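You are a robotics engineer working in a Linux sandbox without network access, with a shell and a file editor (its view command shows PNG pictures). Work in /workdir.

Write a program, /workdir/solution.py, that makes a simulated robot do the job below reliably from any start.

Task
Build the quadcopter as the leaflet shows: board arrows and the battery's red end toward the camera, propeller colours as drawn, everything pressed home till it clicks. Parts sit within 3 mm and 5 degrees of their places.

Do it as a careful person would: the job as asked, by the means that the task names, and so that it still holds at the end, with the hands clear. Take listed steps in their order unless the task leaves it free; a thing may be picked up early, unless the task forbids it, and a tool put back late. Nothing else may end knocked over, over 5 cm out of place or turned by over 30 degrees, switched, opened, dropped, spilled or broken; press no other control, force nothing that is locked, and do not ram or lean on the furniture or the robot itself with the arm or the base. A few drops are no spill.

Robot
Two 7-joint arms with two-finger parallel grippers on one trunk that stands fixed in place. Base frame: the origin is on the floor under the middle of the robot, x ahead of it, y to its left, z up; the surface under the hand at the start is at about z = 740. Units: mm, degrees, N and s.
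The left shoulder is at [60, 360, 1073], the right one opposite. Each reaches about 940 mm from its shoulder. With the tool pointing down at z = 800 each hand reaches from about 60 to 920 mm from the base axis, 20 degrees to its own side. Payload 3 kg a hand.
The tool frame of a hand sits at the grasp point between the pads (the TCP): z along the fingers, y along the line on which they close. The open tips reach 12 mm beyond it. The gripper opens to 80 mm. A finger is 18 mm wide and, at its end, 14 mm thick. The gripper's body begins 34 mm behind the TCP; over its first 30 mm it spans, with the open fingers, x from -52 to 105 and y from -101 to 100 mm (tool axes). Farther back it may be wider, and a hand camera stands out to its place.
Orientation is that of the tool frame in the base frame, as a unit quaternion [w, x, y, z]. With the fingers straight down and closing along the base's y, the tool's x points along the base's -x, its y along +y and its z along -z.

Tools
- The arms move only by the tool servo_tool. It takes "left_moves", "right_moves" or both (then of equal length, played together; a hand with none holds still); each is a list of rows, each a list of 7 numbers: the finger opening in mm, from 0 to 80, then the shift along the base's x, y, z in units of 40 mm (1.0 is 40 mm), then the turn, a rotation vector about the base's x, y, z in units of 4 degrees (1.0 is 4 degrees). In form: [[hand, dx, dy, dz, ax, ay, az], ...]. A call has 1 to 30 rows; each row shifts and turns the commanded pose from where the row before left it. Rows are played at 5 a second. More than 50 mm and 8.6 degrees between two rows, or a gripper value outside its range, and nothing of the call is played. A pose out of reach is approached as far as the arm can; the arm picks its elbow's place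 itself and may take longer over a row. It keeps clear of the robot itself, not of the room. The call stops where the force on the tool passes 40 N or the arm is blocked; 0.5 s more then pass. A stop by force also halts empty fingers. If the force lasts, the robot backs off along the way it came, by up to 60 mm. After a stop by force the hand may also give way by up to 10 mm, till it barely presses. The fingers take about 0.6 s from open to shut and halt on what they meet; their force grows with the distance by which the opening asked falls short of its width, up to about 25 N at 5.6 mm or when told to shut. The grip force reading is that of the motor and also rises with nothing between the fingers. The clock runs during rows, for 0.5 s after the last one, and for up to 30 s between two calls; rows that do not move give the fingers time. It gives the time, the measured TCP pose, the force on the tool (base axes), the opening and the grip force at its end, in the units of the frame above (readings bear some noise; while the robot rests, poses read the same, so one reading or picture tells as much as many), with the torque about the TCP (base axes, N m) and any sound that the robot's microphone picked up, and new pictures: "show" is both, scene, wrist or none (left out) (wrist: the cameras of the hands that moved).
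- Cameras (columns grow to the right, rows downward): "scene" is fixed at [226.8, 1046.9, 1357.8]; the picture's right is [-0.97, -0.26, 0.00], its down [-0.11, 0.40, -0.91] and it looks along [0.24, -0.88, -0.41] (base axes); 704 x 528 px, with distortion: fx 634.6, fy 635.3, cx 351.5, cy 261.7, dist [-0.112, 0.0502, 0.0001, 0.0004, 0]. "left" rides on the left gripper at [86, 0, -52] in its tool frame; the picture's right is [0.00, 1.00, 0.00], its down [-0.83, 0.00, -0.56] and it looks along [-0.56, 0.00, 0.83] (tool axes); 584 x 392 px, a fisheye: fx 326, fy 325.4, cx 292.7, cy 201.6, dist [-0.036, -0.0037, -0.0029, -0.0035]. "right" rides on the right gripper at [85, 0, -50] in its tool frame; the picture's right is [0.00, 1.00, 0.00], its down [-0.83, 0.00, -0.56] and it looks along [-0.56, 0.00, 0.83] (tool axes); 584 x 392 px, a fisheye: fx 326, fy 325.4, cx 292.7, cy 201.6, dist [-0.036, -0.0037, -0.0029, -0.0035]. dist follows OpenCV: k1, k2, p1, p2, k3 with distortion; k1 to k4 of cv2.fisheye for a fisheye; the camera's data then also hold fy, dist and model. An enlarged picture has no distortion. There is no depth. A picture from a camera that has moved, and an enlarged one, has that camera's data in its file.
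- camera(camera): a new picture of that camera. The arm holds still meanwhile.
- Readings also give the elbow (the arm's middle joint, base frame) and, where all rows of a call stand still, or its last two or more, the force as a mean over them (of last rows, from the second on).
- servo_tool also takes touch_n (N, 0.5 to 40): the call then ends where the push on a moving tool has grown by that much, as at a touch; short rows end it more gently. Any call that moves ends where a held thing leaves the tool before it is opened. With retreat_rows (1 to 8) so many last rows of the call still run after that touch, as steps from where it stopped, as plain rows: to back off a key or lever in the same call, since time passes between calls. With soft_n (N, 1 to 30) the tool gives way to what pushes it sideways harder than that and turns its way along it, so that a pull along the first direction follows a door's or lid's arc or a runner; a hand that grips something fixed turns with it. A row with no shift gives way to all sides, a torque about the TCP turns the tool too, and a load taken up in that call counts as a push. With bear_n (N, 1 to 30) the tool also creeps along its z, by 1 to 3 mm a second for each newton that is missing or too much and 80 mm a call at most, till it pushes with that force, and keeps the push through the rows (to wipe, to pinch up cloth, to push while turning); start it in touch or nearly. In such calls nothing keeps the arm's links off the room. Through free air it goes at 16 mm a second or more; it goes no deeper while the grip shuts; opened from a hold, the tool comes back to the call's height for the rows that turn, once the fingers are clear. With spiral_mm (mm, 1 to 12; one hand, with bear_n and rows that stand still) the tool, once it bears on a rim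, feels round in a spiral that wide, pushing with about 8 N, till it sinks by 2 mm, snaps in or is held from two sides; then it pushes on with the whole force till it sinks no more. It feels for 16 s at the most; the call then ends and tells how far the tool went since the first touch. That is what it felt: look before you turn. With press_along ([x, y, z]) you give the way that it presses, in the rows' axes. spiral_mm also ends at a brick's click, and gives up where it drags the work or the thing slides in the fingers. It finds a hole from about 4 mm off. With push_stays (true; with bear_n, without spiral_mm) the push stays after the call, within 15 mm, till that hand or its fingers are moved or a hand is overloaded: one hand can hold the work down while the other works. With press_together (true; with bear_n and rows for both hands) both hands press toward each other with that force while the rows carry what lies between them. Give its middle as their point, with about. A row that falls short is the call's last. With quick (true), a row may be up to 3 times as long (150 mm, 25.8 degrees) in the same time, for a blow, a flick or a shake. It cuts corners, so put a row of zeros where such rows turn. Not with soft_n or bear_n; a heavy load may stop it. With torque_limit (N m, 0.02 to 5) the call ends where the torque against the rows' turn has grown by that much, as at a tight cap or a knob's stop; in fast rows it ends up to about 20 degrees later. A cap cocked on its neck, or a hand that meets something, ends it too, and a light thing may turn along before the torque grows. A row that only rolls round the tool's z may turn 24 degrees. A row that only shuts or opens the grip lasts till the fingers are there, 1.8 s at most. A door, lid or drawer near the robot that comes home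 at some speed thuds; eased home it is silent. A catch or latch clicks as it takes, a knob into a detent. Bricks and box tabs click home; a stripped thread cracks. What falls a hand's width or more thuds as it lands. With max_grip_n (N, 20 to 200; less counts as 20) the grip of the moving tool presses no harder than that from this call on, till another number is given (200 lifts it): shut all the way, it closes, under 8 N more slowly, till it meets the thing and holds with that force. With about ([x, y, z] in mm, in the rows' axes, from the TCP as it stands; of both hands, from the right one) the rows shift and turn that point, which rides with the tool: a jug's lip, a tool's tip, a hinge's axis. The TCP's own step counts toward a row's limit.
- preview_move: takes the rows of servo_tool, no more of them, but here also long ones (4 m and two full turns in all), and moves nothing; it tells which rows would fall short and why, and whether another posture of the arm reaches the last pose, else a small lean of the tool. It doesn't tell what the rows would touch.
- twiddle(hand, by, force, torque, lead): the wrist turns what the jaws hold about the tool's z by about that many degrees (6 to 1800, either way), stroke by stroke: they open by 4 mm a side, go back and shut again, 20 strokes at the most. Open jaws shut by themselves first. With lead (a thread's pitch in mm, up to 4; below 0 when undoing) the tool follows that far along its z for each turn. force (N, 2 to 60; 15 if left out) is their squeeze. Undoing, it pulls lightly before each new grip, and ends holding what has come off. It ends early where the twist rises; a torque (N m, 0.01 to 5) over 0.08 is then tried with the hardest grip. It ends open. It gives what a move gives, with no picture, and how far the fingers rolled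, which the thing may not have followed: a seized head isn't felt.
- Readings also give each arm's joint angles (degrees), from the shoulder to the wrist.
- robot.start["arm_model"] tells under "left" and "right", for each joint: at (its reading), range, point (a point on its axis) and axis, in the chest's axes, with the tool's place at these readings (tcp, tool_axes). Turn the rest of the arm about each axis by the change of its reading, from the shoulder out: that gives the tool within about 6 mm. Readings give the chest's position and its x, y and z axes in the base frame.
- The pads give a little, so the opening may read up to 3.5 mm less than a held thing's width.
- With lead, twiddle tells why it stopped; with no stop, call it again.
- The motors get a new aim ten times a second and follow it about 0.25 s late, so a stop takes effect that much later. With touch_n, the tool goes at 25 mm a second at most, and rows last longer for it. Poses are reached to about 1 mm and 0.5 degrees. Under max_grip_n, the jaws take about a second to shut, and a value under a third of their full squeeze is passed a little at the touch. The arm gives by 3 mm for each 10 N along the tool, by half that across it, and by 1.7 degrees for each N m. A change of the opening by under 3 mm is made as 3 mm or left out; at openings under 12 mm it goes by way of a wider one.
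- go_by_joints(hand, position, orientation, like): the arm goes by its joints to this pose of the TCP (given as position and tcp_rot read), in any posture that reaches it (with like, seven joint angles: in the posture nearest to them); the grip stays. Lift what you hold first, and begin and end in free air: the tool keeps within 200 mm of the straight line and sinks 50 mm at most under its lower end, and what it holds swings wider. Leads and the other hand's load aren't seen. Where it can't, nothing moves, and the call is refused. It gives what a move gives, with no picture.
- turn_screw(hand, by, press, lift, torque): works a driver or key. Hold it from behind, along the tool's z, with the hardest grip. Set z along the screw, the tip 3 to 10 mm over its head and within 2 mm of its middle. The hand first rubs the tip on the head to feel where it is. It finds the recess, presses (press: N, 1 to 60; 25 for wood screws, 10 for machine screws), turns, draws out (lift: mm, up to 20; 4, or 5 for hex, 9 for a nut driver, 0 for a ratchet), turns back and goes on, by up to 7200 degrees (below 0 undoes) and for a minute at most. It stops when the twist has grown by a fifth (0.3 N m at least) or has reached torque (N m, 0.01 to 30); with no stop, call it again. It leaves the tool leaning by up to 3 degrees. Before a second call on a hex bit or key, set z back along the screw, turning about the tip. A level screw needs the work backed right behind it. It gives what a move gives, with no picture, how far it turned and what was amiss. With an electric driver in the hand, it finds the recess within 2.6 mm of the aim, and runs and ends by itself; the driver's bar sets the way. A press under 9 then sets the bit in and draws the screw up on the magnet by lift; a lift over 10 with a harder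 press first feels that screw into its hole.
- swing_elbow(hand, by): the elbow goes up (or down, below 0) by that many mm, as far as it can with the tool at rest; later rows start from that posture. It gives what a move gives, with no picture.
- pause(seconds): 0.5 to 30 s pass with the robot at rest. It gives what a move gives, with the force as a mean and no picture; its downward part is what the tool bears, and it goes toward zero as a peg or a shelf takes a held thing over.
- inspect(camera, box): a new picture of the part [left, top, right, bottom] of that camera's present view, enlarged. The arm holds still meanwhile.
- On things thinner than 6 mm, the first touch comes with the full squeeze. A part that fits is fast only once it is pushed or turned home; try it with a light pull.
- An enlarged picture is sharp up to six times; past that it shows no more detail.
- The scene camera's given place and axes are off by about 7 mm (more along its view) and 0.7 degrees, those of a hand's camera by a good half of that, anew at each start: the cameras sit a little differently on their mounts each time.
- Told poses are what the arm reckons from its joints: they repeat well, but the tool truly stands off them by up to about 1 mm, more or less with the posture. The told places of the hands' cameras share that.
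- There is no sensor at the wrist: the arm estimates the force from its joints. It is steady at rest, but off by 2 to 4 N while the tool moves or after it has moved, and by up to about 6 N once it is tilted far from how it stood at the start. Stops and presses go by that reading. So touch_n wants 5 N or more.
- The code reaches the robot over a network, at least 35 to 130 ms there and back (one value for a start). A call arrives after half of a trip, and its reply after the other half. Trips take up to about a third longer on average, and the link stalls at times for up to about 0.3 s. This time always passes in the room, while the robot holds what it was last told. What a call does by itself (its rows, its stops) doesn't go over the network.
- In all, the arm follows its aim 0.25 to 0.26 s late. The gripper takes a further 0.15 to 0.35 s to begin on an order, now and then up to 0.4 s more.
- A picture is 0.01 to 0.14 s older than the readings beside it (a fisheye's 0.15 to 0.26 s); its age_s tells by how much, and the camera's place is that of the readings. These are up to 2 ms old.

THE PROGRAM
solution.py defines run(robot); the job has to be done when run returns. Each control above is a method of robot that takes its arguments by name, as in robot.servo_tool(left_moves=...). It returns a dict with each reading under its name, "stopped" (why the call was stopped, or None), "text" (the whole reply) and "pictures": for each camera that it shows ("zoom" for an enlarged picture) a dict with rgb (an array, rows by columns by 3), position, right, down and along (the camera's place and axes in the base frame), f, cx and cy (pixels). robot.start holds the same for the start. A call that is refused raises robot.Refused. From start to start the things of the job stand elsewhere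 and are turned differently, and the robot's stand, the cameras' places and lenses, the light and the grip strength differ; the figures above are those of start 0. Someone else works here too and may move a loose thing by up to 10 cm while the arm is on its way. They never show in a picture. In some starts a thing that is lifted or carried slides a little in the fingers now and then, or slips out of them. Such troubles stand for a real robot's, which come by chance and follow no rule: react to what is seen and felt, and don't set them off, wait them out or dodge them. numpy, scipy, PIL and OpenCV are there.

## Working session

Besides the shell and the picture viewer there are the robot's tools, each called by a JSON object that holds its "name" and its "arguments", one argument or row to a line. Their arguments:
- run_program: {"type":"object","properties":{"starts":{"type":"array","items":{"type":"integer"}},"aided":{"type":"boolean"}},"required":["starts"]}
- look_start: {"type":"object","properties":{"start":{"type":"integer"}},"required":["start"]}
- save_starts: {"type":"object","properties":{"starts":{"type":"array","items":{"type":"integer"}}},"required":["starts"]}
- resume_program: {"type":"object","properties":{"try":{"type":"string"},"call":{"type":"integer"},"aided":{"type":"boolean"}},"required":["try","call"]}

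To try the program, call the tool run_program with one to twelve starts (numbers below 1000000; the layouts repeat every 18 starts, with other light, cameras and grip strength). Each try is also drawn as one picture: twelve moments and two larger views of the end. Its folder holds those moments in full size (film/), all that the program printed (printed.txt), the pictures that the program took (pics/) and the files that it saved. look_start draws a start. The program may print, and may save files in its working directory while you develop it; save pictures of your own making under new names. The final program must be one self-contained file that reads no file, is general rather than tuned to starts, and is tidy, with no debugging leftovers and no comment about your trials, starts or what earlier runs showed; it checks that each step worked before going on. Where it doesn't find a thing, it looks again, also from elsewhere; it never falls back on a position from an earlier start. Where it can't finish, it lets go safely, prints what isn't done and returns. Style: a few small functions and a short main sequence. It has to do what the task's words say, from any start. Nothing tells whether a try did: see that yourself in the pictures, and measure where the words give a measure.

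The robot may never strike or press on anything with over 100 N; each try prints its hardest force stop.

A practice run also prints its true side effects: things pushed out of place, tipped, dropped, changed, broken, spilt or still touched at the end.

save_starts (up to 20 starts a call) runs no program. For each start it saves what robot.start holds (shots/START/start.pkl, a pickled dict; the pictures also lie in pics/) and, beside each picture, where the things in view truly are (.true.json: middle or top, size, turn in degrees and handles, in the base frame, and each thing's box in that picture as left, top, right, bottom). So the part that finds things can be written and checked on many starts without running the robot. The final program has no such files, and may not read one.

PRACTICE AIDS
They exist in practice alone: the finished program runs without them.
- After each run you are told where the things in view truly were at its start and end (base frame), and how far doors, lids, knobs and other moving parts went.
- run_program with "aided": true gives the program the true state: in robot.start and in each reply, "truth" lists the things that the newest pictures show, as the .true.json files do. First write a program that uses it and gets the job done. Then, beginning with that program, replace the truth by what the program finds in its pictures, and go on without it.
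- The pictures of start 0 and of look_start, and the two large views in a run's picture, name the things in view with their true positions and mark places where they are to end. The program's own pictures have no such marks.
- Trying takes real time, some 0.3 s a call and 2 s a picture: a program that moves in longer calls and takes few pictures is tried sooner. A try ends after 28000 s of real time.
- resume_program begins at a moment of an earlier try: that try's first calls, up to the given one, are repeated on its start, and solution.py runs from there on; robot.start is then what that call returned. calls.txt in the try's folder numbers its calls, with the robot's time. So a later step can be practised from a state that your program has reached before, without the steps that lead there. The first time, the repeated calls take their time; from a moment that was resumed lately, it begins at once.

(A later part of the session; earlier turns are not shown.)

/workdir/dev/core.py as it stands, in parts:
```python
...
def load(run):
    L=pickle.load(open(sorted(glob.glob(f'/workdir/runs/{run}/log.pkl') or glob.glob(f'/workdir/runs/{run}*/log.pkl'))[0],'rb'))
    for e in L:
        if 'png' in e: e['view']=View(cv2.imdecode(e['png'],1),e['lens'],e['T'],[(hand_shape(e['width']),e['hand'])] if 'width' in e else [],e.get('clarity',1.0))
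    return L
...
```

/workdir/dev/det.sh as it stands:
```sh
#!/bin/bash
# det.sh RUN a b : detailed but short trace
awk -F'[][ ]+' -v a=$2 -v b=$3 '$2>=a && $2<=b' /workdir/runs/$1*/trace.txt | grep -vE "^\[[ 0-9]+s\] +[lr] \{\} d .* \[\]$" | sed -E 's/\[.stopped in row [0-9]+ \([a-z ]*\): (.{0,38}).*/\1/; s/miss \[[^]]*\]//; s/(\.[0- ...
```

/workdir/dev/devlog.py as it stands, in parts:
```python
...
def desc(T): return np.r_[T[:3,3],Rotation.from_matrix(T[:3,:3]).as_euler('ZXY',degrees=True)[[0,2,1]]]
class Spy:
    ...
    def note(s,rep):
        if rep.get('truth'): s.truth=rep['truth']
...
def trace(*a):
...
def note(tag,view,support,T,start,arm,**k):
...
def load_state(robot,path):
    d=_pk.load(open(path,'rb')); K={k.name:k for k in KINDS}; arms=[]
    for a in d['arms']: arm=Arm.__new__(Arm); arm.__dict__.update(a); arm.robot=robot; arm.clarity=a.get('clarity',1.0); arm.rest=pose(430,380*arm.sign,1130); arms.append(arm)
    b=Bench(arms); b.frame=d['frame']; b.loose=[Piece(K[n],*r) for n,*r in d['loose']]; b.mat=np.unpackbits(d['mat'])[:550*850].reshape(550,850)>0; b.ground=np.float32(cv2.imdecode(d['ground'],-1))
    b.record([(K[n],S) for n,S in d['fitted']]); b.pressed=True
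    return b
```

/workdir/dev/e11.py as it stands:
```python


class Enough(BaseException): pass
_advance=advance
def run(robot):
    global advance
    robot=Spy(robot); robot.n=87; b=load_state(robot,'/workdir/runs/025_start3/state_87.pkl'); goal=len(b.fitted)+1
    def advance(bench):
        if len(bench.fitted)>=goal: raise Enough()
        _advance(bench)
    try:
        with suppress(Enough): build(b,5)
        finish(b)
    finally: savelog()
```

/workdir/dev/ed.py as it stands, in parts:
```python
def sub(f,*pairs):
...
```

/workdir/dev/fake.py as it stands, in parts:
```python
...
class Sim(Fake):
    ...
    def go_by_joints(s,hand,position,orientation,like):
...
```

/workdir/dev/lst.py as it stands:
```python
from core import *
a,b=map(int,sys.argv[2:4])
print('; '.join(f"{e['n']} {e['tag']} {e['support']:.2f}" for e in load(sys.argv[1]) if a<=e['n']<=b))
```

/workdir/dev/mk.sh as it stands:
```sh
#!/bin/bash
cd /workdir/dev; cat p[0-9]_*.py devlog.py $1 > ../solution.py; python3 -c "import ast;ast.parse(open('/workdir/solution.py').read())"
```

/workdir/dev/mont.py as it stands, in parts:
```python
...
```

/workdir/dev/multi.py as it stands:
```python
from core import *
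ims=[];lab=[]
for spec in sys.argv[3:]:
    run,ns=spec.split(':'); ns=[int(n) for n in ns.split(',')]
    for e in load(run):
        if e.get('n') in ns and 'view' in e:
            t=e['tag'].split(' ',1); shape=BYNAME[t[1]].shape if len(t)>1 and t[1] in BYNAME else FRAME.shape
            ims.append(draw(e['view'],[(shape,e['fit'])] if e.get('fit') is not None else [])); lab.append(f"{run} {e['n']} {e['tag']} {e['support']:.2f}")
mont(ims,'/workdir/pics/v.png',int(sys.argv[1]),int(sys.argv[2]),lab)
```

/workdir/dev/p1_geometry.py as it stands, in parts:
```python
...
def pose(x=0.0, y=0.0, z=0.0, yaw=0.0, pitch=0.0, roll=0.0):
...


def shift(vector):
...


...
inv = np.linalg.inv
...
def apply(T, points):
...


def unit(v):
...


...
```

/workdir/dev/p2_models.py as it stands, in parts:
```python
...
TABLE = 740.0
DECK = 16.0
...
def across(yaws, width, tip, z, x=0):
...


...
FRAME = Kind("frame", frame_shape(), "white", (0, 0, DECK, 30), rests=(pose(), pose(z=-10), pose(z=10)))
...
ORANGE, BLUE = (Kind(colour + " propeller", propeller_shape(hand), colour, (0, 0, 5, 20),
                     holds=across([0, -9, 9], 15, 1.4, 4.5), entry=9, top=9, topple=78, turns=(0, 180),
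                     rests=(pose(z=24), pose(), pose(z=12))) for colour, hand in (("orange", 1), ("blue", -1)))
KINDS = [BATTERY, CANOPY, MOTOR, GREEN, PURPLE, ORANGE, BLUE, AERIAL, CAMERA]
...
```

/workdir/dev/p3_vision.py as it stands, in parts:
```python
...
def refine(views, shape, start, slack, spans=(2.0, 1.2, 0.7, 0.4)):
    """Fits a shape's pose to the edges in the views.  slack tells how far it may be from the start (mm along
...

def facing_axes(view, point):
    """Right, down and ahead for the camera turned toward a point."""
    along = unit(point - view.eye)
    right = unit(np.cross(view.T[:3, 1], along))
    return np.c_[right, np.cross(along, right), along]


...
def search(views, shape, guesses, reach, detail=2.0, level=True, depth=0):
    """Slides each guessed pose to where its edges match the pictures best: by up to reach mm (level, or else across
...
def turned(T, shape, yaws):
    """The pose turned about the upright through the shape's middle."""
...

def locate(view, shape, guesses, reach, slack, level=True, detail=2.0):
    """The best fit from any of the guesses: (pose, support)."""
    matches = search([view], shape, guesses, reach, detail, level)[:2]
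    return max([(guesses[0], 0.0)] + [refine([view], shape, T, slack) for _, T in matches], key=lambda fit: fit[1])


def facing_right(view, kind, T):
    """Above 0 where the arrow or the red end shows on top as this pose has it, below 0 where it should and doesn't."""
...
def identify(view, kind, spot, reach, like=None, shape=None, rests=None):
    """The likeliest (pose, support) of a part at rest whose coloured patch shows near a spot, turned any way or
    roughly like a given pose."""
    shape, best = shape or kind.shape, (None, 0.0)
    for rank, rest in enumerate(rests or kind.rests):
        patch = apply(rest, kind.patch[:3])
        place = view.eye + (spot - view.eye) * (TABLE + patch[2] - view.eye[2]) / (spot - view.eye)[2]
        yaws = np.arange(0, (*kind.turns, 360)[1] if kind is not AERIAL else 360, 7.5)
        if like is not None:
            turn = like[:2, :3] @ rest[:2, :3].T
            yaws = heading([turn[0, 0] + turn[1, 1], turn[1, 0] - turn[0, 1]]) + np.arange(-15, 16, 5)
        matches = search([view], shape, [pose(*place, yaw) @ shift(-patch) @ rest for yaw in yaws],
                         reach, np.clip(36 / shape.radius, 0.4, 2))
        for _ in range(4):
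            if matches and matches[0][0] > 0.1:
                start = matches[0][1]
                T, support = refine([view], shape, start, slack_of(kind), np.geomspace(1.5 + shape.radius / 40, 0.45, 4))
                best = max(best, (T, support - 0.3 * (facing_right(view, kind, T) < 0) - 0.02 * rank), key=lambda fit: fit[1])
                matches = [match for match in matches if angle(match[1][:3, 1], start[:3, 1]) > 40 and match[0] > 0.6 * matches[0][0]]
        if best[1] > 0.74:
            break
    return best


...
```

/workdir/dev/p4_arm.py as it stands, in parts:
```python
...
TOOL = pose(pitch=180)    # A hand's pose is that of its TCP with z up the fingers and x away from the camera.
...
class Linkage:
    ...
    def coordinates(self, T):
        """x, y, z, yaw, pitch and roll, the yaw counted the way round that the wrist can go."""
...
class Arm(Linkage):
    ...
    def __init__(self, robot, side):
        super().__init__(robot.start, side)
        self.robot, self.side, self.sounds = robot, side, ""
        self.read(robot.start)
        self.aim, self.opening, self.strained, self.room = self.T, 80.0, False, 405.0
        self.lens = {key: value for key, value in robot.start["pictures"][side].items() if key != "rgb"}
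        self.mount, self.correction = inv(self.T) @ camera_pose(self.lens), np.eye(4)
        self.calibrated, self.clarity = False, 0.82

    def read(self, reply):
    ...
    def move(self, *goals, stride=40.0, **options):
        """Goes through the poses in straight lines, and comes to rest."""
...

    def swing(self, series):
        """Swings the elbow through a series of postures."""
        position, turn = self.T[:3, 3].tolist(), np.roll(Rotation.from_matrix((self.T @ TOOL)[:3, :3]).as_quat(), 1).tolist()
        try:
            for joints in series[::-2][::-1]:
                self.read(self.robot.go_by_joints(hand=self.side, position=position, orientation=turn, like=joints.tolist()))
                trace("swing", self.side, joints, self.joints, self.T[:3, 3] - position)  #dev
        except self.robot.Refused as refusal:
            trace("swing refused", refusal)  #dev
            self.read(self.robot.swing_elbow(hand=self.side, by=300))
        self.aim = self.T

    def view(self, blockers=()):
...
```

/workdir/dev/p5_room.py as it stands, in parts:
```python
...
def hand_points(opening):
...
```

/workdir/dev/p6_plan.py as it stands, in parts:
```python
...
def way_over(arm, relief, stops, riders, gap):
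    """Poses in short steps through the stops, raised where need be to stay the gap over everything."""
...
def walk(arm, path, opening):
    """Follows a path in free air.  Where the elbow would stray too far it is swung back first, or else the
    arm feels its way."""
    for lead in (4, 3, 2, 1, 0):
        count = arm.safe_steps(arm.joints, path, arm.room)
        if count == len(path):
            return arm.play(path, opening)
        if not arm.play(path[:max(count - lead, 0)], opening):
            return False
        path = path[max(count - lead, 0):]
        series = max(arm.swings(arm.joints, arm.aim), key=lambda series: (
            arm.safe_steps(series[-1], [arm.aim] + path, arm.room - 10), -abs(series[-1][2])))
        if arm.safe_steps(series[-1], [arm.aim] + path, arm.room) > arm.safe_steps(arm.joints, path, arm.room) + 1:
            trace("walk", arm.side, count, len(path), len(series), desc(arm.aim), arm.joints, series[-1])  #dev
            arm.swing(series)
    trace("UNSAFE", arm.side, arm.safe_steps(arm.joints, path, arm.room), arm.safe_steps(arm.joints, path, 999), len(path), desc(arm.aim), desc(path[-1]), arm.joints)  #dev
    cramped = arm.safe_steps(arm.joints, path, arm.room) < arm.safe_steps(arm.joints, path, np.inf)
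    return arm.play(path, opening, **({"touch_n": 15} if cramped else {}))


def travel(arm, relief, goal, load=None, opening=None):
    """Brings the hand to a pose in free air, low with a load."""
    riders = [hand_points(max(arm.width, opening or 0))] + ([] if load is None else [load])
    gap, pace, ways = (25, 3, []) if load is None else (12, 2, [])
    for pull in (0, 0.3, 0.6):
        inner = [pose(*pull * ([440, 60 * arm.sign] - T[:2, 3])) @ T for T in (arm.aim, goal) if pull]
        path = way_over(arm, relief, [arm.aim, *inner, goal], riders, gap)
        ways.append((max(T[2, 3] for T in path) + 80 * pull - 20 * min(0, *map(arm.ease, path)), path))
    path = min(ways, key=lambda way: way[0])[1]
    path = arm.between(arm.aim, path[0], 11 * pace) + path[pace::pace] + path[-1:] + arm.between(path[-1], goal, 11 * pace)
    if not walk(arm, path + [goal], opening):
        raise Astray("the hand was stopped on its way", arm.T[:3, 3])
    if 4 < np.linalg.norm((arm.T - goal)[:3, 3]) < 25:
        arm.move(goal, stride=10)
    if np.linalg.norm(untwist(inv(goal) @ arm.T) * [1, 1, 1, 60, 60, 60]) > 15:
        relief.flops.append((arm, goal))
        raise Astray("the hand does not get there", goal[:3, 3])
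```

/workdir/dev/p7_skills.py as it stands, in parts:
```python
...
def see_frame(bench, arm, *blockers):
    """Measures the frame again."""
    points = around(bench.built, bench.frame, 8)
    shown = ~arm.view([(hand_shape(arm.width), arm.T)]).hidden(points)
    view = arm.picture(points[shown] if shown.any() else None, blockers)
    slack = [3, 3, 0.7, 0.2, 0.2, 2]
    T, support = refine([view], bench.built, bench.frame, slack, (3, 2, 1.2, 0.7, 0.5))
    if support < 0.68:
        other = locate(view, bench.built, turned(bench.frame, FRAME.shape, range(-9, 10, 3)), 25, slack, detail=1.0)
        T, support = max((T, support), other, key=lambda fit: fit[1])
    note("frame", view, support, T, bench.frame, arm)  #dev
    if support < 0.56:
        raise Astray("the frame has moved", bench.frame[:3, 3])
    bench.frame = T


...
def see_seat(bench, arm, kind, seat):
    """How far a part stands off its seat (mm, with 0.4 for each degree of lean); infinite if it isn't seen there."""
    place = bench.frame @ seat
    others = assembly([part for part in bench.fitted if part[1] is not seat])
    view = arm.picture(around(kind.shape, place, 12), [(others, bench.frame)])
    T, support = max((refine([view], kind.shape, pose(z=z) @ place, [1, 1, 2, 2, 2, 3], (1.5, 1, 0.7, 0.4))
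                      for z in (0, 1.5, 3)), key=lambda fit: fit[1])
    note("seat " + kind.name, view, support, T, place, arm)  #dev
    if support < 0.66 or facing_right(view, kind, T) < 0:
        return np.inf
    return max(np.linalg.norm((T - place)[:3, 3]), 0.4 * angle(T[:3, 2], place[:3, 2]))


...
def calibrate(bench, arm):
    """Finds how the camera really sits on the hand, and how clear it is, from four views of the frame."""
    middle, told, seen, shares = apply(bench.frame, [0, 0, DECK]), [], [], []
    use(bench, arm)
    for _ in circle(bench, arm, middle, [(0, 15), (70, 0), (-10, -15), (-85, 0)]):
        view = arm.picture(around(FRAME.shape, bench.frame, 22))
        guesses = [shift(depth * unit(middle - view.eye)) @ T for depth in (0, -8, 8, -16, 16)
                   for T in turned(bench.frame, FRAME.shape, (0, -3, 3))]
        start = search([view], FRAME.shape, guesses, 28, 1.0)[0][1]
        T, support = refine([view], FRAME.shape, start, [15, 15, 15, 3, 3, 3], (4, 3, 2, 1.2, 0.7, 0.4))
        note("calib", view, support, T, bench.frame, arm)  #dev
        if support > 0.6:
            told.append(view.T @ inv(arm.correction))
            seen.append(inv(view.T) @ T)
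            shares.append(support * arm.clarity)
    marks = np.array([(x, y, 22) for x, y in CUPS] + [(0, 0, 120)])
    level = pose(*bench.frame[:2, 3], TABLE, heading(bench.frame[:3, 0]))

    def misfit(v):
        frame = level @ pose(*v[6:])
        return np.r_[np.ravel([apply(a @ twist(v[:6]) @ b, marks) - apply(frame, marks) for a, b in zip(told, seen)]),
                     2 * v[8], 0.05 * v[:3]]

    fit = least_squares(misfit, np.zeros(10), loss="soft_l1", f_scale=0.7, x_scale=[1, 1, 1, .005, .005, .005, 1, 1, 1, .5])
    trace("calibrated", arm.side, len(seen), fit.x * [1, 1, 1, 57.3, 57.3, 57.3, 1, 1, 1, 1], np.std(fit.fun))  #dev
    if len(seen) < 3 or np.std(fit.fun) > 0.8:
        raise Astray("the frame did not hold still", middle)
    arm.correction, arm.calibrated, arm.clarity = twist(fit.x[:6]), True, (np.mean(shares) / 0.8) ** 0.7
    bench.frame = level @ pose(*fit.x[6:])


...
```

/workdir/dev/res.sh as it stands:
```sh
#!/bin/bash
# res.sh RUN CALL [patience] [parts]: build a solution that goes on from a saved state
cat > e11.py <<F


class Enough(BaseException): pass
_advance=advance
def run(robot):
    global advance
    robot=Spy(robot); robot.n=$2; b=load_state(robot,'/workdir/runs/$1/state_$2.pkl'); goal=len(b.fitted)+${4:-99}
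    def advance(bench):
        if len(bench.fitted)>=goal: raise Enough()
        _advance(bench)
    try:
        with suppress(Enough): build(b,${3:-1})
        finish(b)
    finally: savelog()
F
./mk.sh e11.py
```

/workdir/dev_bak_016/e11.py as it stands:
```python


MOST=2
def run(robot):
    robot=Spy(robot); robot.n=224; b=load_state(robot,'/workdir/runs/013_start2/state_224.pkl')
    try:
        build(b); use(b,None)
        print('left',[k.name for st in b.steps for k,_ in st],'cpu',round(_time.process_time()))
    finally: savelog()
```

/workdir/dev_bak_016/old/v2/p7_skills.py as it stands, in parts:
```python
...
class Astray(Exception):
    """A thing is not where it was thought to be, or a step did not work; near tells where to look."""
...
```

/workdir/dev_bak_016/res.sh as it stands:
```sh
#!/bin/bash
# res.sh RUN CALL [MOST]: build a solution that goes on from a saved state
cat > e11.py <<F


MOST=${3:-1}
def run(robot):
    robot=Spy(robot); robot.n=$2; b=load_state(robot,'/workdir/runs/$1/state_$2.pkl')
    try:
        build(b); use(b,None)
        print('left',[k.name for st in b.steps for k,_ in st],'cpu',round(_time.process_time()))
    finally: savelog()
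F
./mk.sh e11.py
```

View /workdir/pics/v.png

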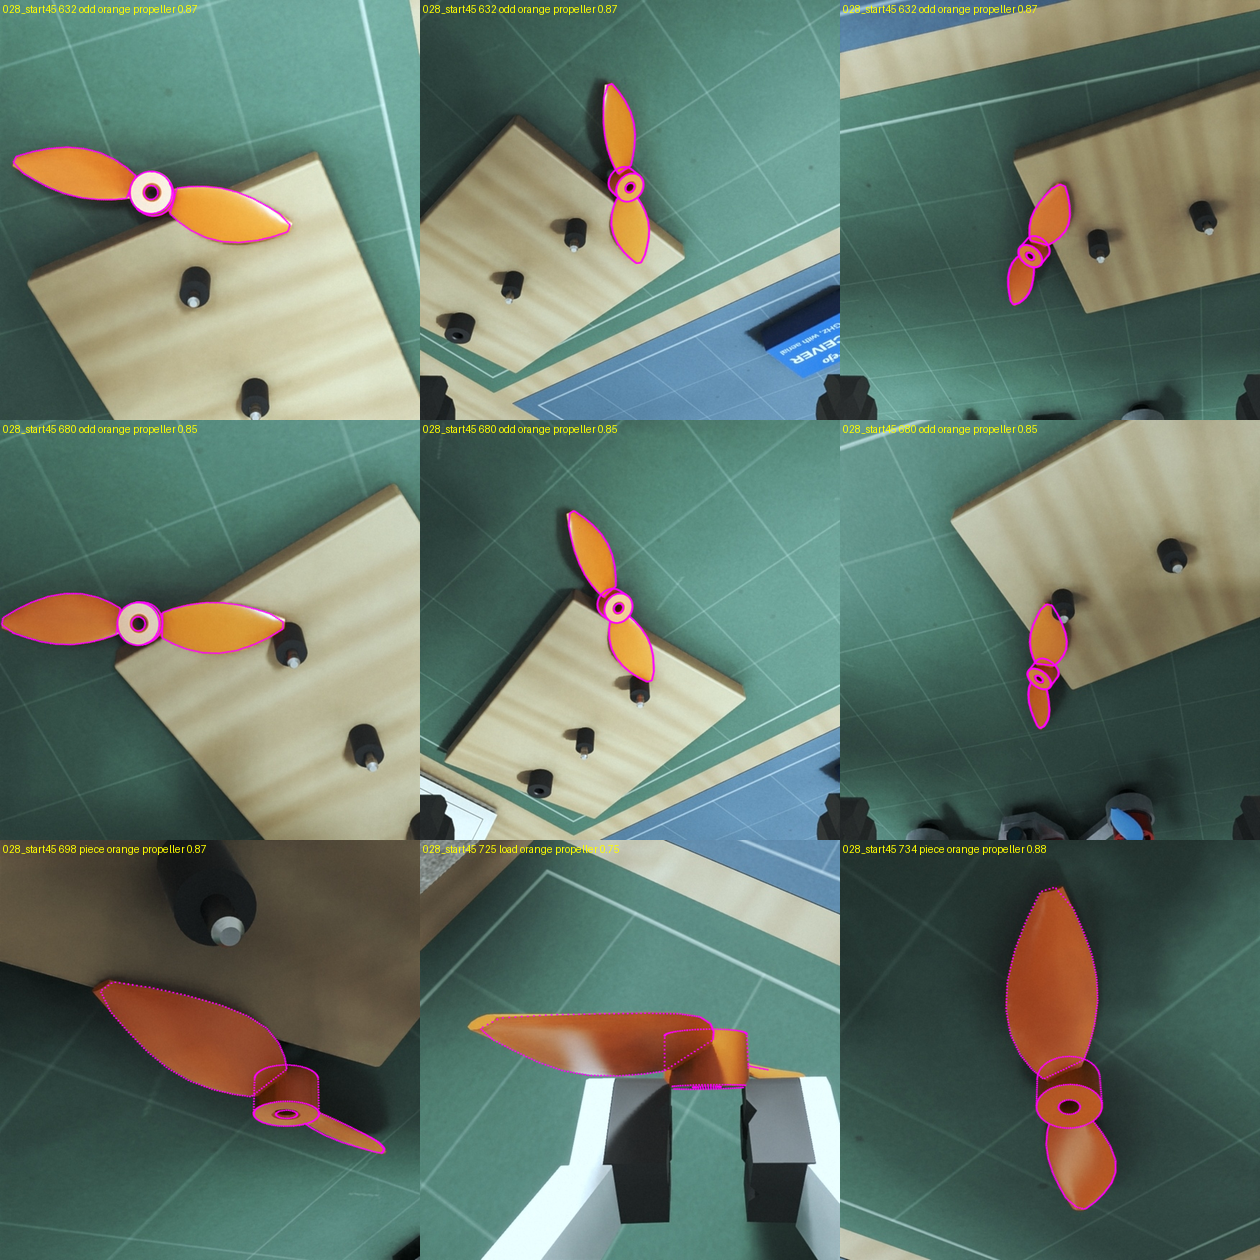

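```bash
cd /workdir/dev; ./det.sh 028_start45 0 70 | grep -E "calib|TROUBLE" | cut -c1-130 | head -24; for r in ../runs/02[78]*; do echo $(basename $r) $(grep -c UNSAFE $r/trace.txt) $(grep -c "walk " $r/trace.txt) $(grep " calib " $r/trace.txt | awk '{for(i=1;i<=NF;i++) if($i=="calib") printf "%s ", $(i+1)}'); done
```

```text
[8] calib 0.9 [-2.1 1.7 0.8 0.0 0.3 0.1]
[10] calib 0.9 [1.7 4.0 1.3 -0.0 -0.0 -0.1]
[12] calib 0.9 [-2.7 2.8 1.8 -0.0 0.4 0.3 ]
[14] calib 0.6 [-8.2 9.7 -3.7 -0.1 0.7 1.9]
[14] calibrated left 4 [-4.9 -1.5 -1.1 0.5 0.4 -0.3 -1.8 7.2 0.0 0.4] 1.680977972727315
[14] TROUBLE the frame did not hold still [503.3 -82.5]
[19] calib 0.9 [-2.2 1.5 1.0 -0.0 0.3 0.1]
[21] calib 0.9 [1.6 3.8 1.4 -0.1 -0.0 -0.0]
[23] calib 0.9 [-2.5 2.5 1.7 -0.0 0.4 0.3]
[25] calib 0.6 [-7.7 9.9 -4.1 -0.0 1. 1.9]
[25] calibrated left 4 [-5.0 -1.5 -1.0 0.5 0.5 -0.4 -1.5 6.9 0.0 0.6 ] 1.774605665462626
[25] TROUBLE the frame did not hold still [503.1 -82.5]
[30] calib 0.9 [-2.0 1.6 1.0 0.0 0.3 0.1]
[32] calib 0.9 [1.9 3.8 1.7 -0.0 -0.0 -0.1]
[34] calib 0.9 [-2.6 2.6 1.7 -0.0 0.4 0.3 ]
[36] calib 0.6 [-8.0 9.6 -4.1 -0.1 0.7 1.9]
[36] calibrated left 4 [-5.1 -1.6 -1.0 0.5 0.5 -0.4 -1.6 7.1 0.0 0.5] 1.77741958787533
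[36] TROUBLE the frame did not hold still [503.1 -82.5]
[41] calib 0.9 [-1.9 1.7 0.8 0.0 0.3 0.1]
[43] calib 0.9 [1.7 4.0 1.4 -0.0 -0.0 -0.1]
[45] calib 0.9 [-2.5 2.7 1.6 -0.0 0.4 0.2]
[47] calib 0.6 [-7.8 9.9 -4.4 -0.0 0.8 1.9]
[47] calibrated left 4 [-4.9 -1.6 -1.0 0.5 0.4 -0.3 -1.6 7.1 0.0 0.5 ] 1.747061998690379
[47] TROUBLE the frame did not hold still [503.2 -82.6]
027_start11 0 2 0.82 0.83 0.83 0.81 0.68 0.74 0.73 0.68
027_start13 0 2 0.83 0.85 0.84 0.83 0.83 0.86 0.86 0.77
027_start15 0 1 0.74 0.72 0.77 0.76 0.7 0.76 0.76 0.67
027_start17 2 2 0.81 0.79 0.81 0.84 0.81 0.86 0.84 0.81
027_start20 0 1 0.58 0.61 0.66 0.58 0.56 0.61 0.66 0.58 0.57 0.6 0.66 0.59 0.57 0.62 0.66 0.58 0.57 0.61 0.66 0.59 0.58 0.62 0.66 0.58 0.58 0.62 0.66 0.6 0.57 0.62 0.65 0.58 0.57 0.63 0.65 0.59
027_start34 1 0 0.79 0.82 0.82 0.81 0.74 0.76 0.75 0.67
028_start20 0 1 0.69 0.68 0.77 0.7 0.87 0.97 0.96 0.85
028_start36 0 2 1.03 1.06 1.06 1.07 0.93 0.97 0.97 0.74
028_start40 0 1 0.92 0.96 0.99 0.94 0.97 1.02 1.02 0.92
028_start42 0 0 0.91 0.94 0.97 0.91 0.7 0.82 0.76 0.65
028_start45 5 10 0.95 0.97 0.96 0.61 0.94 0.98 0.96 0.62 0.94 0.98 0.97 0.62 0.94 0.97 0.98 0.61 0.94 0.98 0.97 0.61 0.94 0.97 1.0 0.96 0.91 0.97 0.98 0.8
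```

```bash
cd /workdir/dev; python3 lst.py 028_start45 0 20; python3 multi.py 4 380 028_start45:10,12,14,16,18,20; cat core.py | head -40
```

```text
5 survey 0.00; 6 spot frame 0.92; 8 calib 0.95; 10 calib 0.97; 12 calib 0.96; 14 calib 0.61; 16 survey 0.00; 17 spot frame 0.90; 19 calib 0.94
import glob,pickle,os,sys
for f in sorted(glob.glob('/workdir/dev/p[0-9]_*.py'))+['/workdir/dev/devlog.py']: exec(compile(open(f).read(),f,'exec'))
def load(run):
    L=pickle.load(open(sorted(glob.glob(f'/workdir/runs/{run}/log.pkl') or glob.glob(f'/workdir/runs/{run}*/log.pkl'))[0],'rb'))
    for e in L:
        if 'png' in e: e['view']=View(cv2.imdecode(e['png'],1),e['lens'],e['T'],[(hand_shape(e['width']),e['hand'])] if 'width' in e else [],e.get('clarity',1.0))
    return L
def draw(view,items,k=1,crop=None):
    im=cv2.resize(view.rgb,None,fx=k,fy=k,interpolation=cv2.INTER_CUBIC)
    for shape,T in items:
        _,px,_,_=view.edges(shape,T)
        for p in (px+0.5)*k-0.5: cv2.circle(im,(int(round(p[0]*8)),int(round(p[1]*8))),int(5*k),(255,0,255),-1,cv2.LINE_AA,3)
    return im
from mont import mont
BYNAME={k.name:k for k in KINDS+[FRAME]}
class Fake:
    def __init__(s,n): s.start=pickle.load(open(f'/workdir/shots/{n}/start.pkl','rb'))
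```

```bash
cd /workdir/dev; python3 multi.py 3 500 028_start45:12,14 028_start36:$(python3 lst.py 028_start36 0 70 | grep -oE "[0-9]+ calib 0.74" | cut -d' ' -f1); grep -h UNSAFE ../runs/027_start17/trace.txt ../runs/027_start34/trace.txt | cut -c1-230
```

```text
[405   648s] UNSAFE left 0 0 9 [533.19  99.66 838.4  -59.72 -44.74   0.17] [519.39  64.6  849.23 -73.43 -64.49   0.21] [-16.5  36.8  29.  141.2 -43.3 -28.6 -12.2]
[421   666s] UNSAFE left 0 0 12 [519.2   65.5  865.8  -72.6  -65.01   0.39] [521.2   59.4  857.05 -73.72   0.     0.  ] [-43.7  64.4  51.7 138.5 -57.9 -23.7 -32.9]
[392   620s] UNSAFE left 0 0 28 [487.92 161.9  773.69 -70.48 -27.29  -0.26] [ 662.36  146.96  849.74 -119.69   58.39   -0.33] [-27.9  37.3  38.9 148.1 -17.1  -9.6 -50.8]
```

View /workdir/pics/v.png

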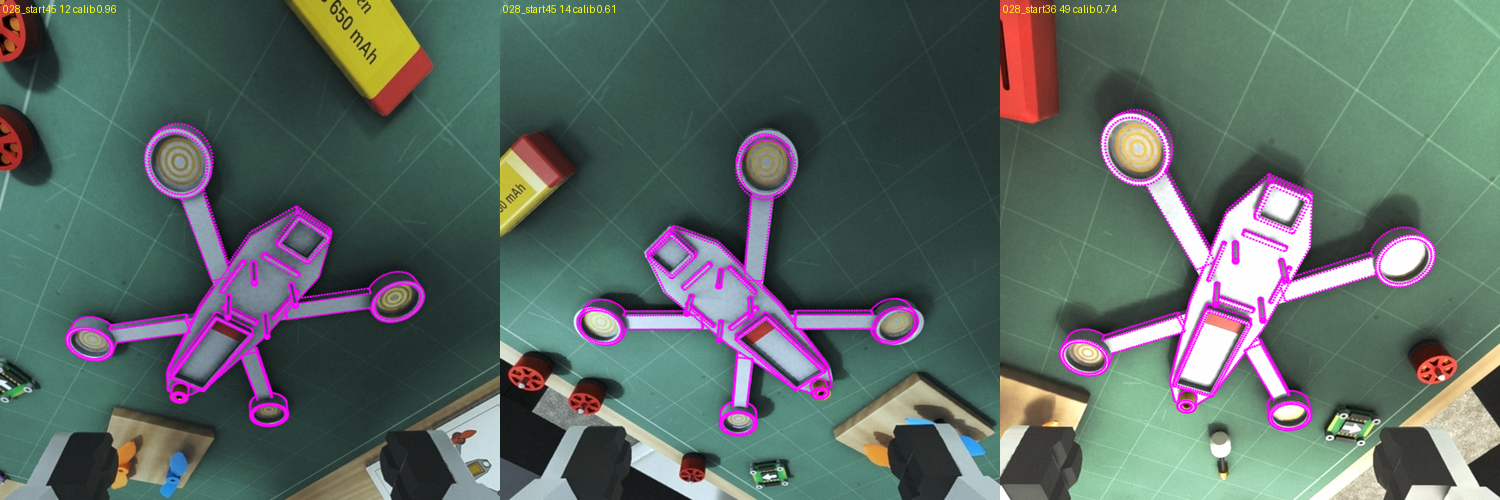

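```bash
cd /workdir/dev; cat > t5.py <<'E'
from core import *
J=[]
for f in glob.glob('/workdir/runs/02[5-8]*/state_*.pkl'):
    d=pickle.load(open(f,'rb'))
    for a in d['arms']: J.append(np.r_[a['joints']*[a['sign'],1,a['sign'],1,a['sign'],1,1],a['T'][2,3]]); R=a['range']
J=np.array(J); print(len(J)); print(R.T)
for q in (0,0.5,5,50,95,99.5,100): print(q,np.percentile(J,q,axis=0).round())
print(J[np.abs(J[:,[0,2,4]]).max(1)>95].round())
L=load('028_start45')+load('028_start42')+load('028_start20')
for e in [e for e in L if e['tag']=='calib' and e['support']<0.8]:
    view=e['view']; F=e['start']; middle=apply(F,[0,0,DECK])
    guesses=[shift(depth*unit(middle-view.eye))@T for depth in (0,-8,8,-16,16) for T in turned(F,FRAME.shape,(0,-3,3))]
    out=[]
    for sc,start in search([view],FRAME.shape,guesses,28,1.0)[:4]:
        T,s=refine([view],FRAME.shape,start,[15,15,15,3,3,3],(4,3,2,1.2,0.7,0.4)); out.append(f'{sc:.2f} {s:.2f} {np.linalg.norm(T[:3,3]-view.eye):.1f}')
    print(e['n'],round(e['support'],2),out)
E
python3 t5.py
```

```text
372
[[-164.  -99. -164.    6. -164.  -33. -209.]
 [ 164.   99.  164.  174.  164.  179.  119.]]
0 [-115.  -56. -141.   57.  -53.   23. -169.  796.]
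0.5 [ -56.  -42. -123.   68.  -38.   27. -151.  798.]
5 [-32. -38. -38.  80. -25.  33. -82. 832.]
50 [  -1.  -34.   -6.  142.   -0.   71.  -15. 1107.]
95 [  39.   52.   31.  143.   33.   76.   12. 1130.]
99.5 [ 115.   58.   63.  154.   42.   86.   65. 1131.]
100 [ 146.   60.  136.  162.   54.   94.   96. 1131.]
[[ 146.   34. -122.  156.   33.   57.  -26.  946.]
 [ 112.  -56. -128.   97.  -53.   55.   -1.  822.]
 [  55.  -38. -107.  116.  -46.   68.   12.  945.]
 [ 133.   46. -141.  141.   28.   79.   23. 1131.]
 [-115.  -42.  136.  107.   39.   47.  -90.  847.]]
14 0.61 ['2.87 0.97 265.4', '2.64 0.97 265.4', '2.36 0.57 279.1', '1.87 0.97 265.4']
25 0.62 ['2.85 0.62 271.7', '2.65 0.96 265.9', '2.33 0.60 280.2', '1.88 0.96 265.9']
36 0.62 ['2.86 0.96 265.5', '2.60 0.96 265.5', '2.39 0.56 279.4', '1.82 0.96 265.5']
47 0.61 ['2.82 0.96 264.9', '2.61 0.95 264.9', '2.37 0.61 279.0', '1.86 0.95 264.9']
58 0.61 ['2.88 0.61 273.3', '2.63 0.96 265.8', '2.35 0.58 279.8', '1.88 0.96 265.8']
44 0.7 ['2.74 0.71 259.4', '2.71 0.70 259.4', '2.23 0.70 259.4', '2.00 0.70 259.4']
48 0.76 ['2.47 0.77 258.1', '2.45 0.77 258.1', '1.93 0.77 258.1', '1.91 0.77 258.0']
50 0.65 ['2.64 0.65 258.3', '2.50 0.65 258.3', '2.02 0.64 258.5', '2.01 0.51 264.7']
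8 0.69 ['2.89 0.70 267.1', '2.82 0.70 267.1', '2.29 0.57 273.2', '2.19 0.70 267.1']
10 0.68 ['2.52 0.67 267.8', '2.25 0.68 267.8', '2.06 0.51 276.8', '1.66 0.51 274.6']
12 0.77 ['2.64 0.78 261.5', '2.38 0.77 261.5', '2.19 0.77 261.5', '1.89 0.56 268.9']
14 0.7 ['2.87 0.69 262.6', '2.54 0.69 262.6', '2.50 0.69 262.6', '2.01 0.49 269.6']
```

```bash
cd /workdir/dev; cp -r /workdir/dev /workdir/dev_bak_028; cat > /tmp/e.py <<'E'
import sys; sys.path.insert(0,'/workdir/dev')
from ed import sub
sub('p7_skills.py',
('''    middle, told, seen, shares = apply(bench.frame, [0, 0, DECK]), [], [], []
''','''    middle, fits = apply(bench.frame, [0, 0, DECK]), []
'''),
('''        start = search([view], FRAME.shape, guesses, 28, 1.0)[0][1]
        T, support = refine([view], FRAME.shape, start, [15, 15, 15, 3, 3, 3], (4, 3, 2, 1.2, 0.7, 0.4))
''','''        T, support = best_fit(refine([view], FRAME.shape, start, [15, 15, 15, 3, 3, 3], (4, 3, 2, 1.2, 0.7, 0.4))
                              for _, start in search([view], FRAME.shape, guesses, 28, 1.0)[:3])
'''),
('''        if support > 0.6:
            told.append(view.T @ inv(arm.correction))
            seen.append(inv(view.T) @ T)
            shares.append(support * arm.clarity)
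''','''        fits.append((view.T @ inv(arm.correction), inv(view.T) @ T, support))
    fits = [fit for fit in fits if fit[2] > max(0.58, *(0.7 * other[2] for other in fits))]
    if len(fits) < 3:
        raise Astray("the frame has moved", middle)
    told, seen, supports = zip(*fits)
'''),
('''    if len(seen) < 3 or np.std(fit.fun) > 0.8:''','''    if np.std(fit.fun) > 0.8:'''),
('''(np.mean(shares) / 0.8) ** 0.7''','''(np.mean(supports) * arm.clarity / 0.8) ** 0.7'''),
('''        T, support = max((T, support), other, key=lambda fit: fit[1])
    note("frame"''','''        T, support = best_fit([(T, support), other])
    note("frame"'''),
('''        T, support = max((T, support), other, key=lambda fit: fit[1])
    note("load''','''        T, support = best_fit([(T, support), other])
    note("load'''),
('''    T, support = max((refine([view], kind.shape, pose(z=z) @ place, [1, 1, 2, 2, 2, 3], (1.5, 1, 0.7, 0.4))
                      for z in (0, 1.5, 3)), key=lambda fit: fit[1])
''','''    T, support = best_fit(refine([view], kind.shape, pose(z=z) @ place, [1, 1, 2, 2, 2, 3], (1.5, 1, 0.7, 0.4))
                          for z in (0, 1.5, 3))
'''))
sub('p3_vision.py',
('''def facing_axes(view, point):''','''def best_fit(fits):
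    return max(fits, key=lambda fit: fit[1])


def facing_axes(view, point):'''),
('''    return max([(guesses[0], 0.0)] + [refine([view], shape, T, slack) for _, T in matches], key=lambda fit: fit[1])''',
 '''    return best_fit(refine([view], shape, T, slack) for _, T in matches)'''),
('''                best = max(best, (T, support - 0.3 * (facing_right(view, kind, T) < 0) - 0.02 * rank), key=lambda fit: fit[1])''',
 '''                best = best_fit([best, (T, support - 0.3 * (facing_right(view, kind, T) < 0) - 0.02 * rank)])'''))
sub('p4_arm.py',
('''        self.aim, self.opening, self.strained, self.room = self.T, 80.0, False, 405.0
''','''        self.aim, self.home, self.opening, self.strained, self.room = self.T, self.joints, 80.0, False, 405.0
'''),
('''    def swing(self, series):
        """Swings the elbow through a series of postures."""
        position, turn = self.T[:3, 3].tolist(), np.roll(Rotation.from_matrix((self.T @ TOOL)[:3, :3]).as_quat(), 1).tolist()
        try:
            for joints in series[::-2][::-1]:
                self.read(self.robot.go_by_joints(hand=self.side, position=position, orientation=turn, like=joints.tolist()))
                trace("swing", self.side, joints, self.joints, self.T[:3, 3] - position)  #dev
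        except self.robot.Refused as refusal:
            trace("swing refused", refusal)  #dev
            self.read(self.robot.swing_elbow(hand=self.side, by=300))
        self.aim = self.T
''','''    def swing(self, T, series):
        """Takes a pose in one posture after the other of a series."""
        position, turn = T[:3, 3].tolist(), np.roll(Rotation.from_matrix((T @ TOOL)[:3, :3]).as_quat(), 1).tolist()
        try:
            for joints in series[::-2][::-1]:
                self.read(self.robot.go_by_joints(hand=self.side, position=position, orientation=turn, like=joints.tolist()))
                trace("swing", self.side, joints, self.joints, self.T[:3, 3] - position)  #dev
        except self.robot.Refused as refusal:
            trace("swing refused", refusal)  #dev
            self.read(self.robot.swing_elbow(hand=self.side, by=300))
        self.aim = self.T

    def untwine(self):
        """If the arm has twisted itself, brings it back to its usual posture, well over the table."""
        if np.abs(self.joints[[0, 2, 4]]).max() > 100 or self.joints[5] < 0:
            trace("UNTWINE", self.side, desc(self.T), self.joints)  #dev
            self.move(pose(z=max(0, TABLE + 200 - self.aim[2, 3])) @ self.aim)
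            self.swing(pose(500, 200 * self.sign, TABLE + 220), [self.home])
'''))
sub('p6_plan.py',
('''            arm.swing(series)''','''            arm.swing(arm.T, series)'''),
('''    riders = [hand_points(max(arm.width, opening or 0))] + ([] if load is None else [load])
''','''    arm.untwine()
    riders = [hand_points(max(arm.width, opening or 0))] + ([] if load is None else [load])
'''),
('''    for pull in (0, 0.3, 0.6):
        inner = [pose(*pull * ([440, 60 * arm.sign] - T[:2, 3])) @ T for T in (arm.aim, goal) if pull]
        path = way_over(arm, relief, [arm.aim, *inner, goal], riders, gap)
        ways.append((max(T[2, 3] for T in path) + 80 * pull - 20 * min(0, *map(arm.ease, path)), path))
''','''    for pull, upright in ((0, False), (0.3, False), (0.6, False), (0.1, True)):
        ends = [pose(*arm.coordinates(T)[:4]) if upright else T for T in (arm.aim, goal)]
        inner = [pose(*pull * ([440, 60 * arm.sign] - T[:2, 3])) @ T for T in ends if pull]
        path = way_over(arm, relief, [arm.aim, *inner, goal], riders, gap)
        ways.append((max(T[2, 3] for T in path) + 80 * (pull + upright) - 20 * min(0, *map(arm.ease, path)), path))
'''))
sub('p2_models.py',
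('''                     holds=across([0, -9, 9], 15, 1.4, 4.5), entry=9, top=9, topple=78, turns=(0, 180),
                     rests=(pose(z=24), pose(), pose(z=12))) for colour, hand in (("orange", 1), ("blue", -1)))''',
'''                     holds=across([0, -9, 9], 15, 1.4, 4.5), spare=[*across([0], 18, 1, 4.5, 25), *across([0], 18, 1, 4.5, -25)],
                     entry=9, top=9, topple=78, turns=(0, 180), rests=(pose(z=24), pose(), pose(z=12)))
                for colour, hand in (("orange", 1), ("blue", -1)))'''))
sub('devlog.py',("arm.clarity=a.get('clarity',1.0);","arm.clarity=a.get('clarity',1.0); arm.home=a.get('home',np.array([20.7*arm.sign,-3.9,5.5*arm.sign,127.3,0.5,56.6,26.0]));"))
E
python3 /tmp/e.py; ls ../runs/028_start45 | grep state | tr '\n' ' '; cat plans.py; python3 plans.py ../runs/028_start45/state_620.pkl; python3 plans.py ../runs/028_start45/state_632.pkl; ./res.sh 028_start45 731 3 1
```

```text
state_120.pkl state_151.pkl state_186.pkl state_209.pkl state_227.pkl state_261.pkl state_296.pkl state_328.pkl state_360.pkl state_394.pkl state_425.pkl state_461.pkl state_496.pkl state_533.pkl state_549.pkl state_586.pkl state_620.pkl state_632.pkl state_644.pkl state_664.pkl state_680.pkl state_696.pkl state_731.pkl from core import *
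import time
def walkthrough(b,verbose=True):
    bad=0
    while b.steps():
        t=time.process_time()
        plans=[(*plan_direct(b,piece,seat),piece,seat) for kind,seat in b.steps()[0] for piece in b.loose if piece.kind is kind]
        if not plans: print('  missing',b.steps()[0][0][0].name); b.record(b.fitted+b.steps()[0][:1]); continue
        cost,grasp,ts,piece,seat=min(plans,key=lambda p:p[0])
        s=f'{piece.kind.name} {desc(piece.T)[:4].round()} direct {cost:.0f}'
        if cost>(150 if piece.kind is AERIAL else 60):
            r=plan_relay(b,piece,seat); s+=f' relay {r[0]:.0f}'
            if r[0]<cost:
                s+=f' {r[1].arm.side} {desc(piece.T@r[1].G).round()} -> {desc(r[2])[:4].round()}'
                piece.T=r[2]; cost,grasp,ts=plan_direct(b,piece,seat); s+=f' then {cost:.0f}'
        if grasp is not None: s+=f' {grasp.arm.side} {desc(piece.T@grasp.G)[3:5].round()} {desc(b.frame@ts@grasp.G)[3:5].round()}'
        b.loose.remove(piece); b.record(b.fitted+[(piece.kind,seat if ts is None else ts)])
        pc=plan_press(b,piece.kind,seat)
        if verbose or cost>45 or 'relay' in s or pc[0]>200: print(' ',s,'press',round(min(pc[0],999)),f'{time.process_time()-t:.1f}s',flush=True)
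if __name__=='__main__':
    for p in sys.argv[1:]:
        print(p); walkthrough(load_state(None,p),False)
../runs/028_start45/state_620.pkl
  orange propeller [556. 195. 759. 143.] direct inf relay inf press 22 0.3s
../runs/028_start45/state_632.pkl
  orange propeller [ 527.  193.  754. -126.] direct inf relay inf press 45 1.5s
```

{"name": "resume_program", "arguments": {
  "try": "028_start45",
  "call": 731
}}

```text
start 45: the program ran to its end; ended at 1406 s after 43 calls; force stops 0; side effects: none; picture: runs/029_start45/film.png
truly, at the start (base frame, mm): quadcopter frame middle [498.0, -87.0, 760.0], turned 92.0 degrees; green motor board middle [372.0, -268.0, 745.0], turned 153.0 degrees; purple flight board middle [387.0, -464.0, 745.0], turned -134.0 degrees; black camera middle [694.0, -391.0, 751.0], turned -141.0 degrees; yellow flight battery middle [452.0, 80.0, 750.0], turned -6.0 degrees; red canopy middle [560.0, -514.0, 755.0], turned 85.0 degrees; white aerial middle [719.0, 31.0, 747.0], turned -92.0 degrees; quadcopter motor middle [323.0, -196.0, 754.0], turned 174.0 degrees; quadcopter motor middle [415.0, 298.0, 755.0], turned 173.0 degrees; quadcopter motor middle [332.0, -55.0, 754.0], turned 13.0 degrees; quadcopter motor middle [322.0, -6.0, 754.0], turned 87.0 degrees; orange propeller middle [506.0, -306.0, 768.0], turned -73.0 degrees; orange propeller middle [578.0, 212.0, 768.0], turned -91.0 degrees; blue propeller middle [560.0, -294.0, 768.0], turned -74.0 degrees; blue propeller middle [633.0, 216.0, 768.0], turned -88.0 degrees; long peg board middle [633.0, 216.0, 755.0], turned -86.0 degrees
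truly, at the end (base frame, mm): quadcopter frame middle [491.0, -88.0, 760.0], turned 91.0 degrees; green motor board middle [491.0, -54.0, 761.0], turned 91.0 degrees; purple flight board middle [490.0, -54.0, 771.0], turned 91.0 degrees; black camera middle [489.0, -2.0, 767.0], turned 91.0 degrees; yellow flight battery middle [492.0, -123.0, 767.0], turned 91.0 degrees; red canopy middle [490.0, -54.0, 772.0], turned 91.0 degrees; white aerial middle [493.0, -175.0, 793.0], turned -116.0 degrees; quadcopter motor middle [411.0, -161.0, 771.0], turned -135.0 degrees; quadcopter motor middle [575.0, -157.0, 771.0], turned 117.0 degrees; quadcopter motor middle [407.0, -11.0, 771.0], turned 30.0 degrees; quadcopter motor middle [571.0, -7.0, 771.0], turned 61.0 degrees; orange propeller middle [407.0, -11.0, 781.0], turned 91.0 degrees; orange propeller middle [575.0, -157.0, 781.0], turned -90.0 degrees; blue propeller middle [411.0, -161.0, 781.0], turned 92.0 degrees; blue propeller middle [571.0, -7.0, 781.0], turned -88.0 degrees; blue receiver box middle [499.0, 371.0, 748.0], turned 8.0 degrees
The quadcopter is built.
```

```bash
cd /workdir/dev; ./det.sh 029_start45 731 745 | cut -c1-170 | head; ./res.sh 028_start45 620 5 1
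```

```text
[731] == orange propeller 39 left [424.0 194.5 755.2 131.3 -12. -0.0] [573.4 -155.7 792.0 -99.0 -12.1 0.1]
[731] UNTWINE left [384.6 240.2 945.8 -20.0 7.9 -0.0] [145.5 33.5 -122.2 156.5 33.4 56.8 -25.6]
[733] swing left [20.7 -3.9 5.5 127.3 0.5 56.6 26. ] [21.7 -4.1 -1.7 141.5 -0.3 42.6 20.3] [0.3 -0.1 -0.2]
[736] piece orange propeller 0.8 [-1.2 0.4 -0.0 -0.0 -0.0 0.0]
[743] took 13.9 15.0
[745] load orange propeller 0.7 [-1.1 -0.0 -0.3 0.1 -0.1 0.3]
```

{"name": "resume_program", "arguments": {
  "try": "028_start45",
  "call": 620
}}

```text
start 45: the program ran to its end; ended at 1730 s after 286 calls; force stops 0; side effects: none; picture: runs/030_start45/film.png
truly, at the start (base frame, mm): quadcopter frame middle [498.0, -87.0, 760.0], turned 92.0 degrees; green motor board middle [372.0, -268.0, 745.0], turned 153.0 degrees; purple flight board middle [387.0, -464.0, 745.0], turned -134.0 degrees; black camera middle [694.0, -391.0, 751.0], turned -141.0 degrees; yellow flight battery middle [452.0, 80.0, 750.0], turned -6.0 degrees; red canopy middle [560.0, -514.0, 755.0], turned 85.0 degrees; white aerial middle [719.0, 31.0, 747.0], turned -92.0 degrees; quadcopter motor middle [323.0, -196.0, 754.0], turned 174.0 degrees; quadcopter motor middle [415.0, 298.0, 755.0], turned 173.0 degrees; quadcopter motor middle [332.0, -55.0, 754.0], turned 13.0 degrees; quadcopter motor middle [322.0, -6.0, 754.0], turned 87.0 degrees; orange propeller middle [506.0, -306.0, 768.0], turned -73.0 degrees; orange propeller middle [578.0, 212.0, 768.0], turned -91.0 degrees; blue propeller middle [560.0, -294.0, 768.0], turned -74.0 degrees; blue propeller middle [633.0, 216.0, 768.0], turned -88.0 degrees; long peg board middle [633.0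, 216.0, 755.0], turned -86.0 degrees
truly, at the end (base frame, mm): quadcopter frame middle [492.0, -87.0, 760.0], turned 91.0 degrees; purple flight board middle [492.0, -53.0, 771.0], turned 90.0 degrees; black camera middle [492.0, -2.0, 767.0], turned 90.0 degrees; yellow flight battery middle [493.0, -123.0, 767.0], turned 90.0 degrees; red canopy middle [492.0, -53.0, 772.0], turned 91.0 degrees; white aerial middle [493.0, -174.0, 793.0], turned -117.0 degrees; quadcopter motor middle [411.0, -159.0, 771.0], turned -135.0 degrees; quadcopter motor middle [575.0, -157.0, 771.0], turned 118.0 degrees; quadcopter motor middle [410.0, -9.0, 771.0], turned 30.0 degrees; quadcopter motor middle [574.0, -7.0, 771.0], turned 60.0 degrees; orange propeller middle [410.0, -9.0, 781.0], turned 91.0 degrees; orange propeller middle [575.0, -157.0, 781.0], turned 90.0 degrees; blue propeller middle [411.0, -159.0, 781.0], turned 91.0 degrees; blue propeller middle [574.0, -7.0, 781.0], turned -89.0 degrees; blue receiver box middle [499.0, 371.0, 748.0], turned 8.0 degrees; brown mailer right inner wall middle [449.0, 481.0, 741.0], turned to -0.0 degrees (shut 90.0, open 0.0)
truly, parts that move: brown mailer right inner wall turns from 90 (shut) to 0 (open) degrees: -0 at the start, -0 to -0 on the way, -0 at the end
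Trouble: the hand does not get there
Trouble: the orange propeller is not in the fingers
Trouble: the orange propeller is not in the fingers
The quadcopter is built.
```

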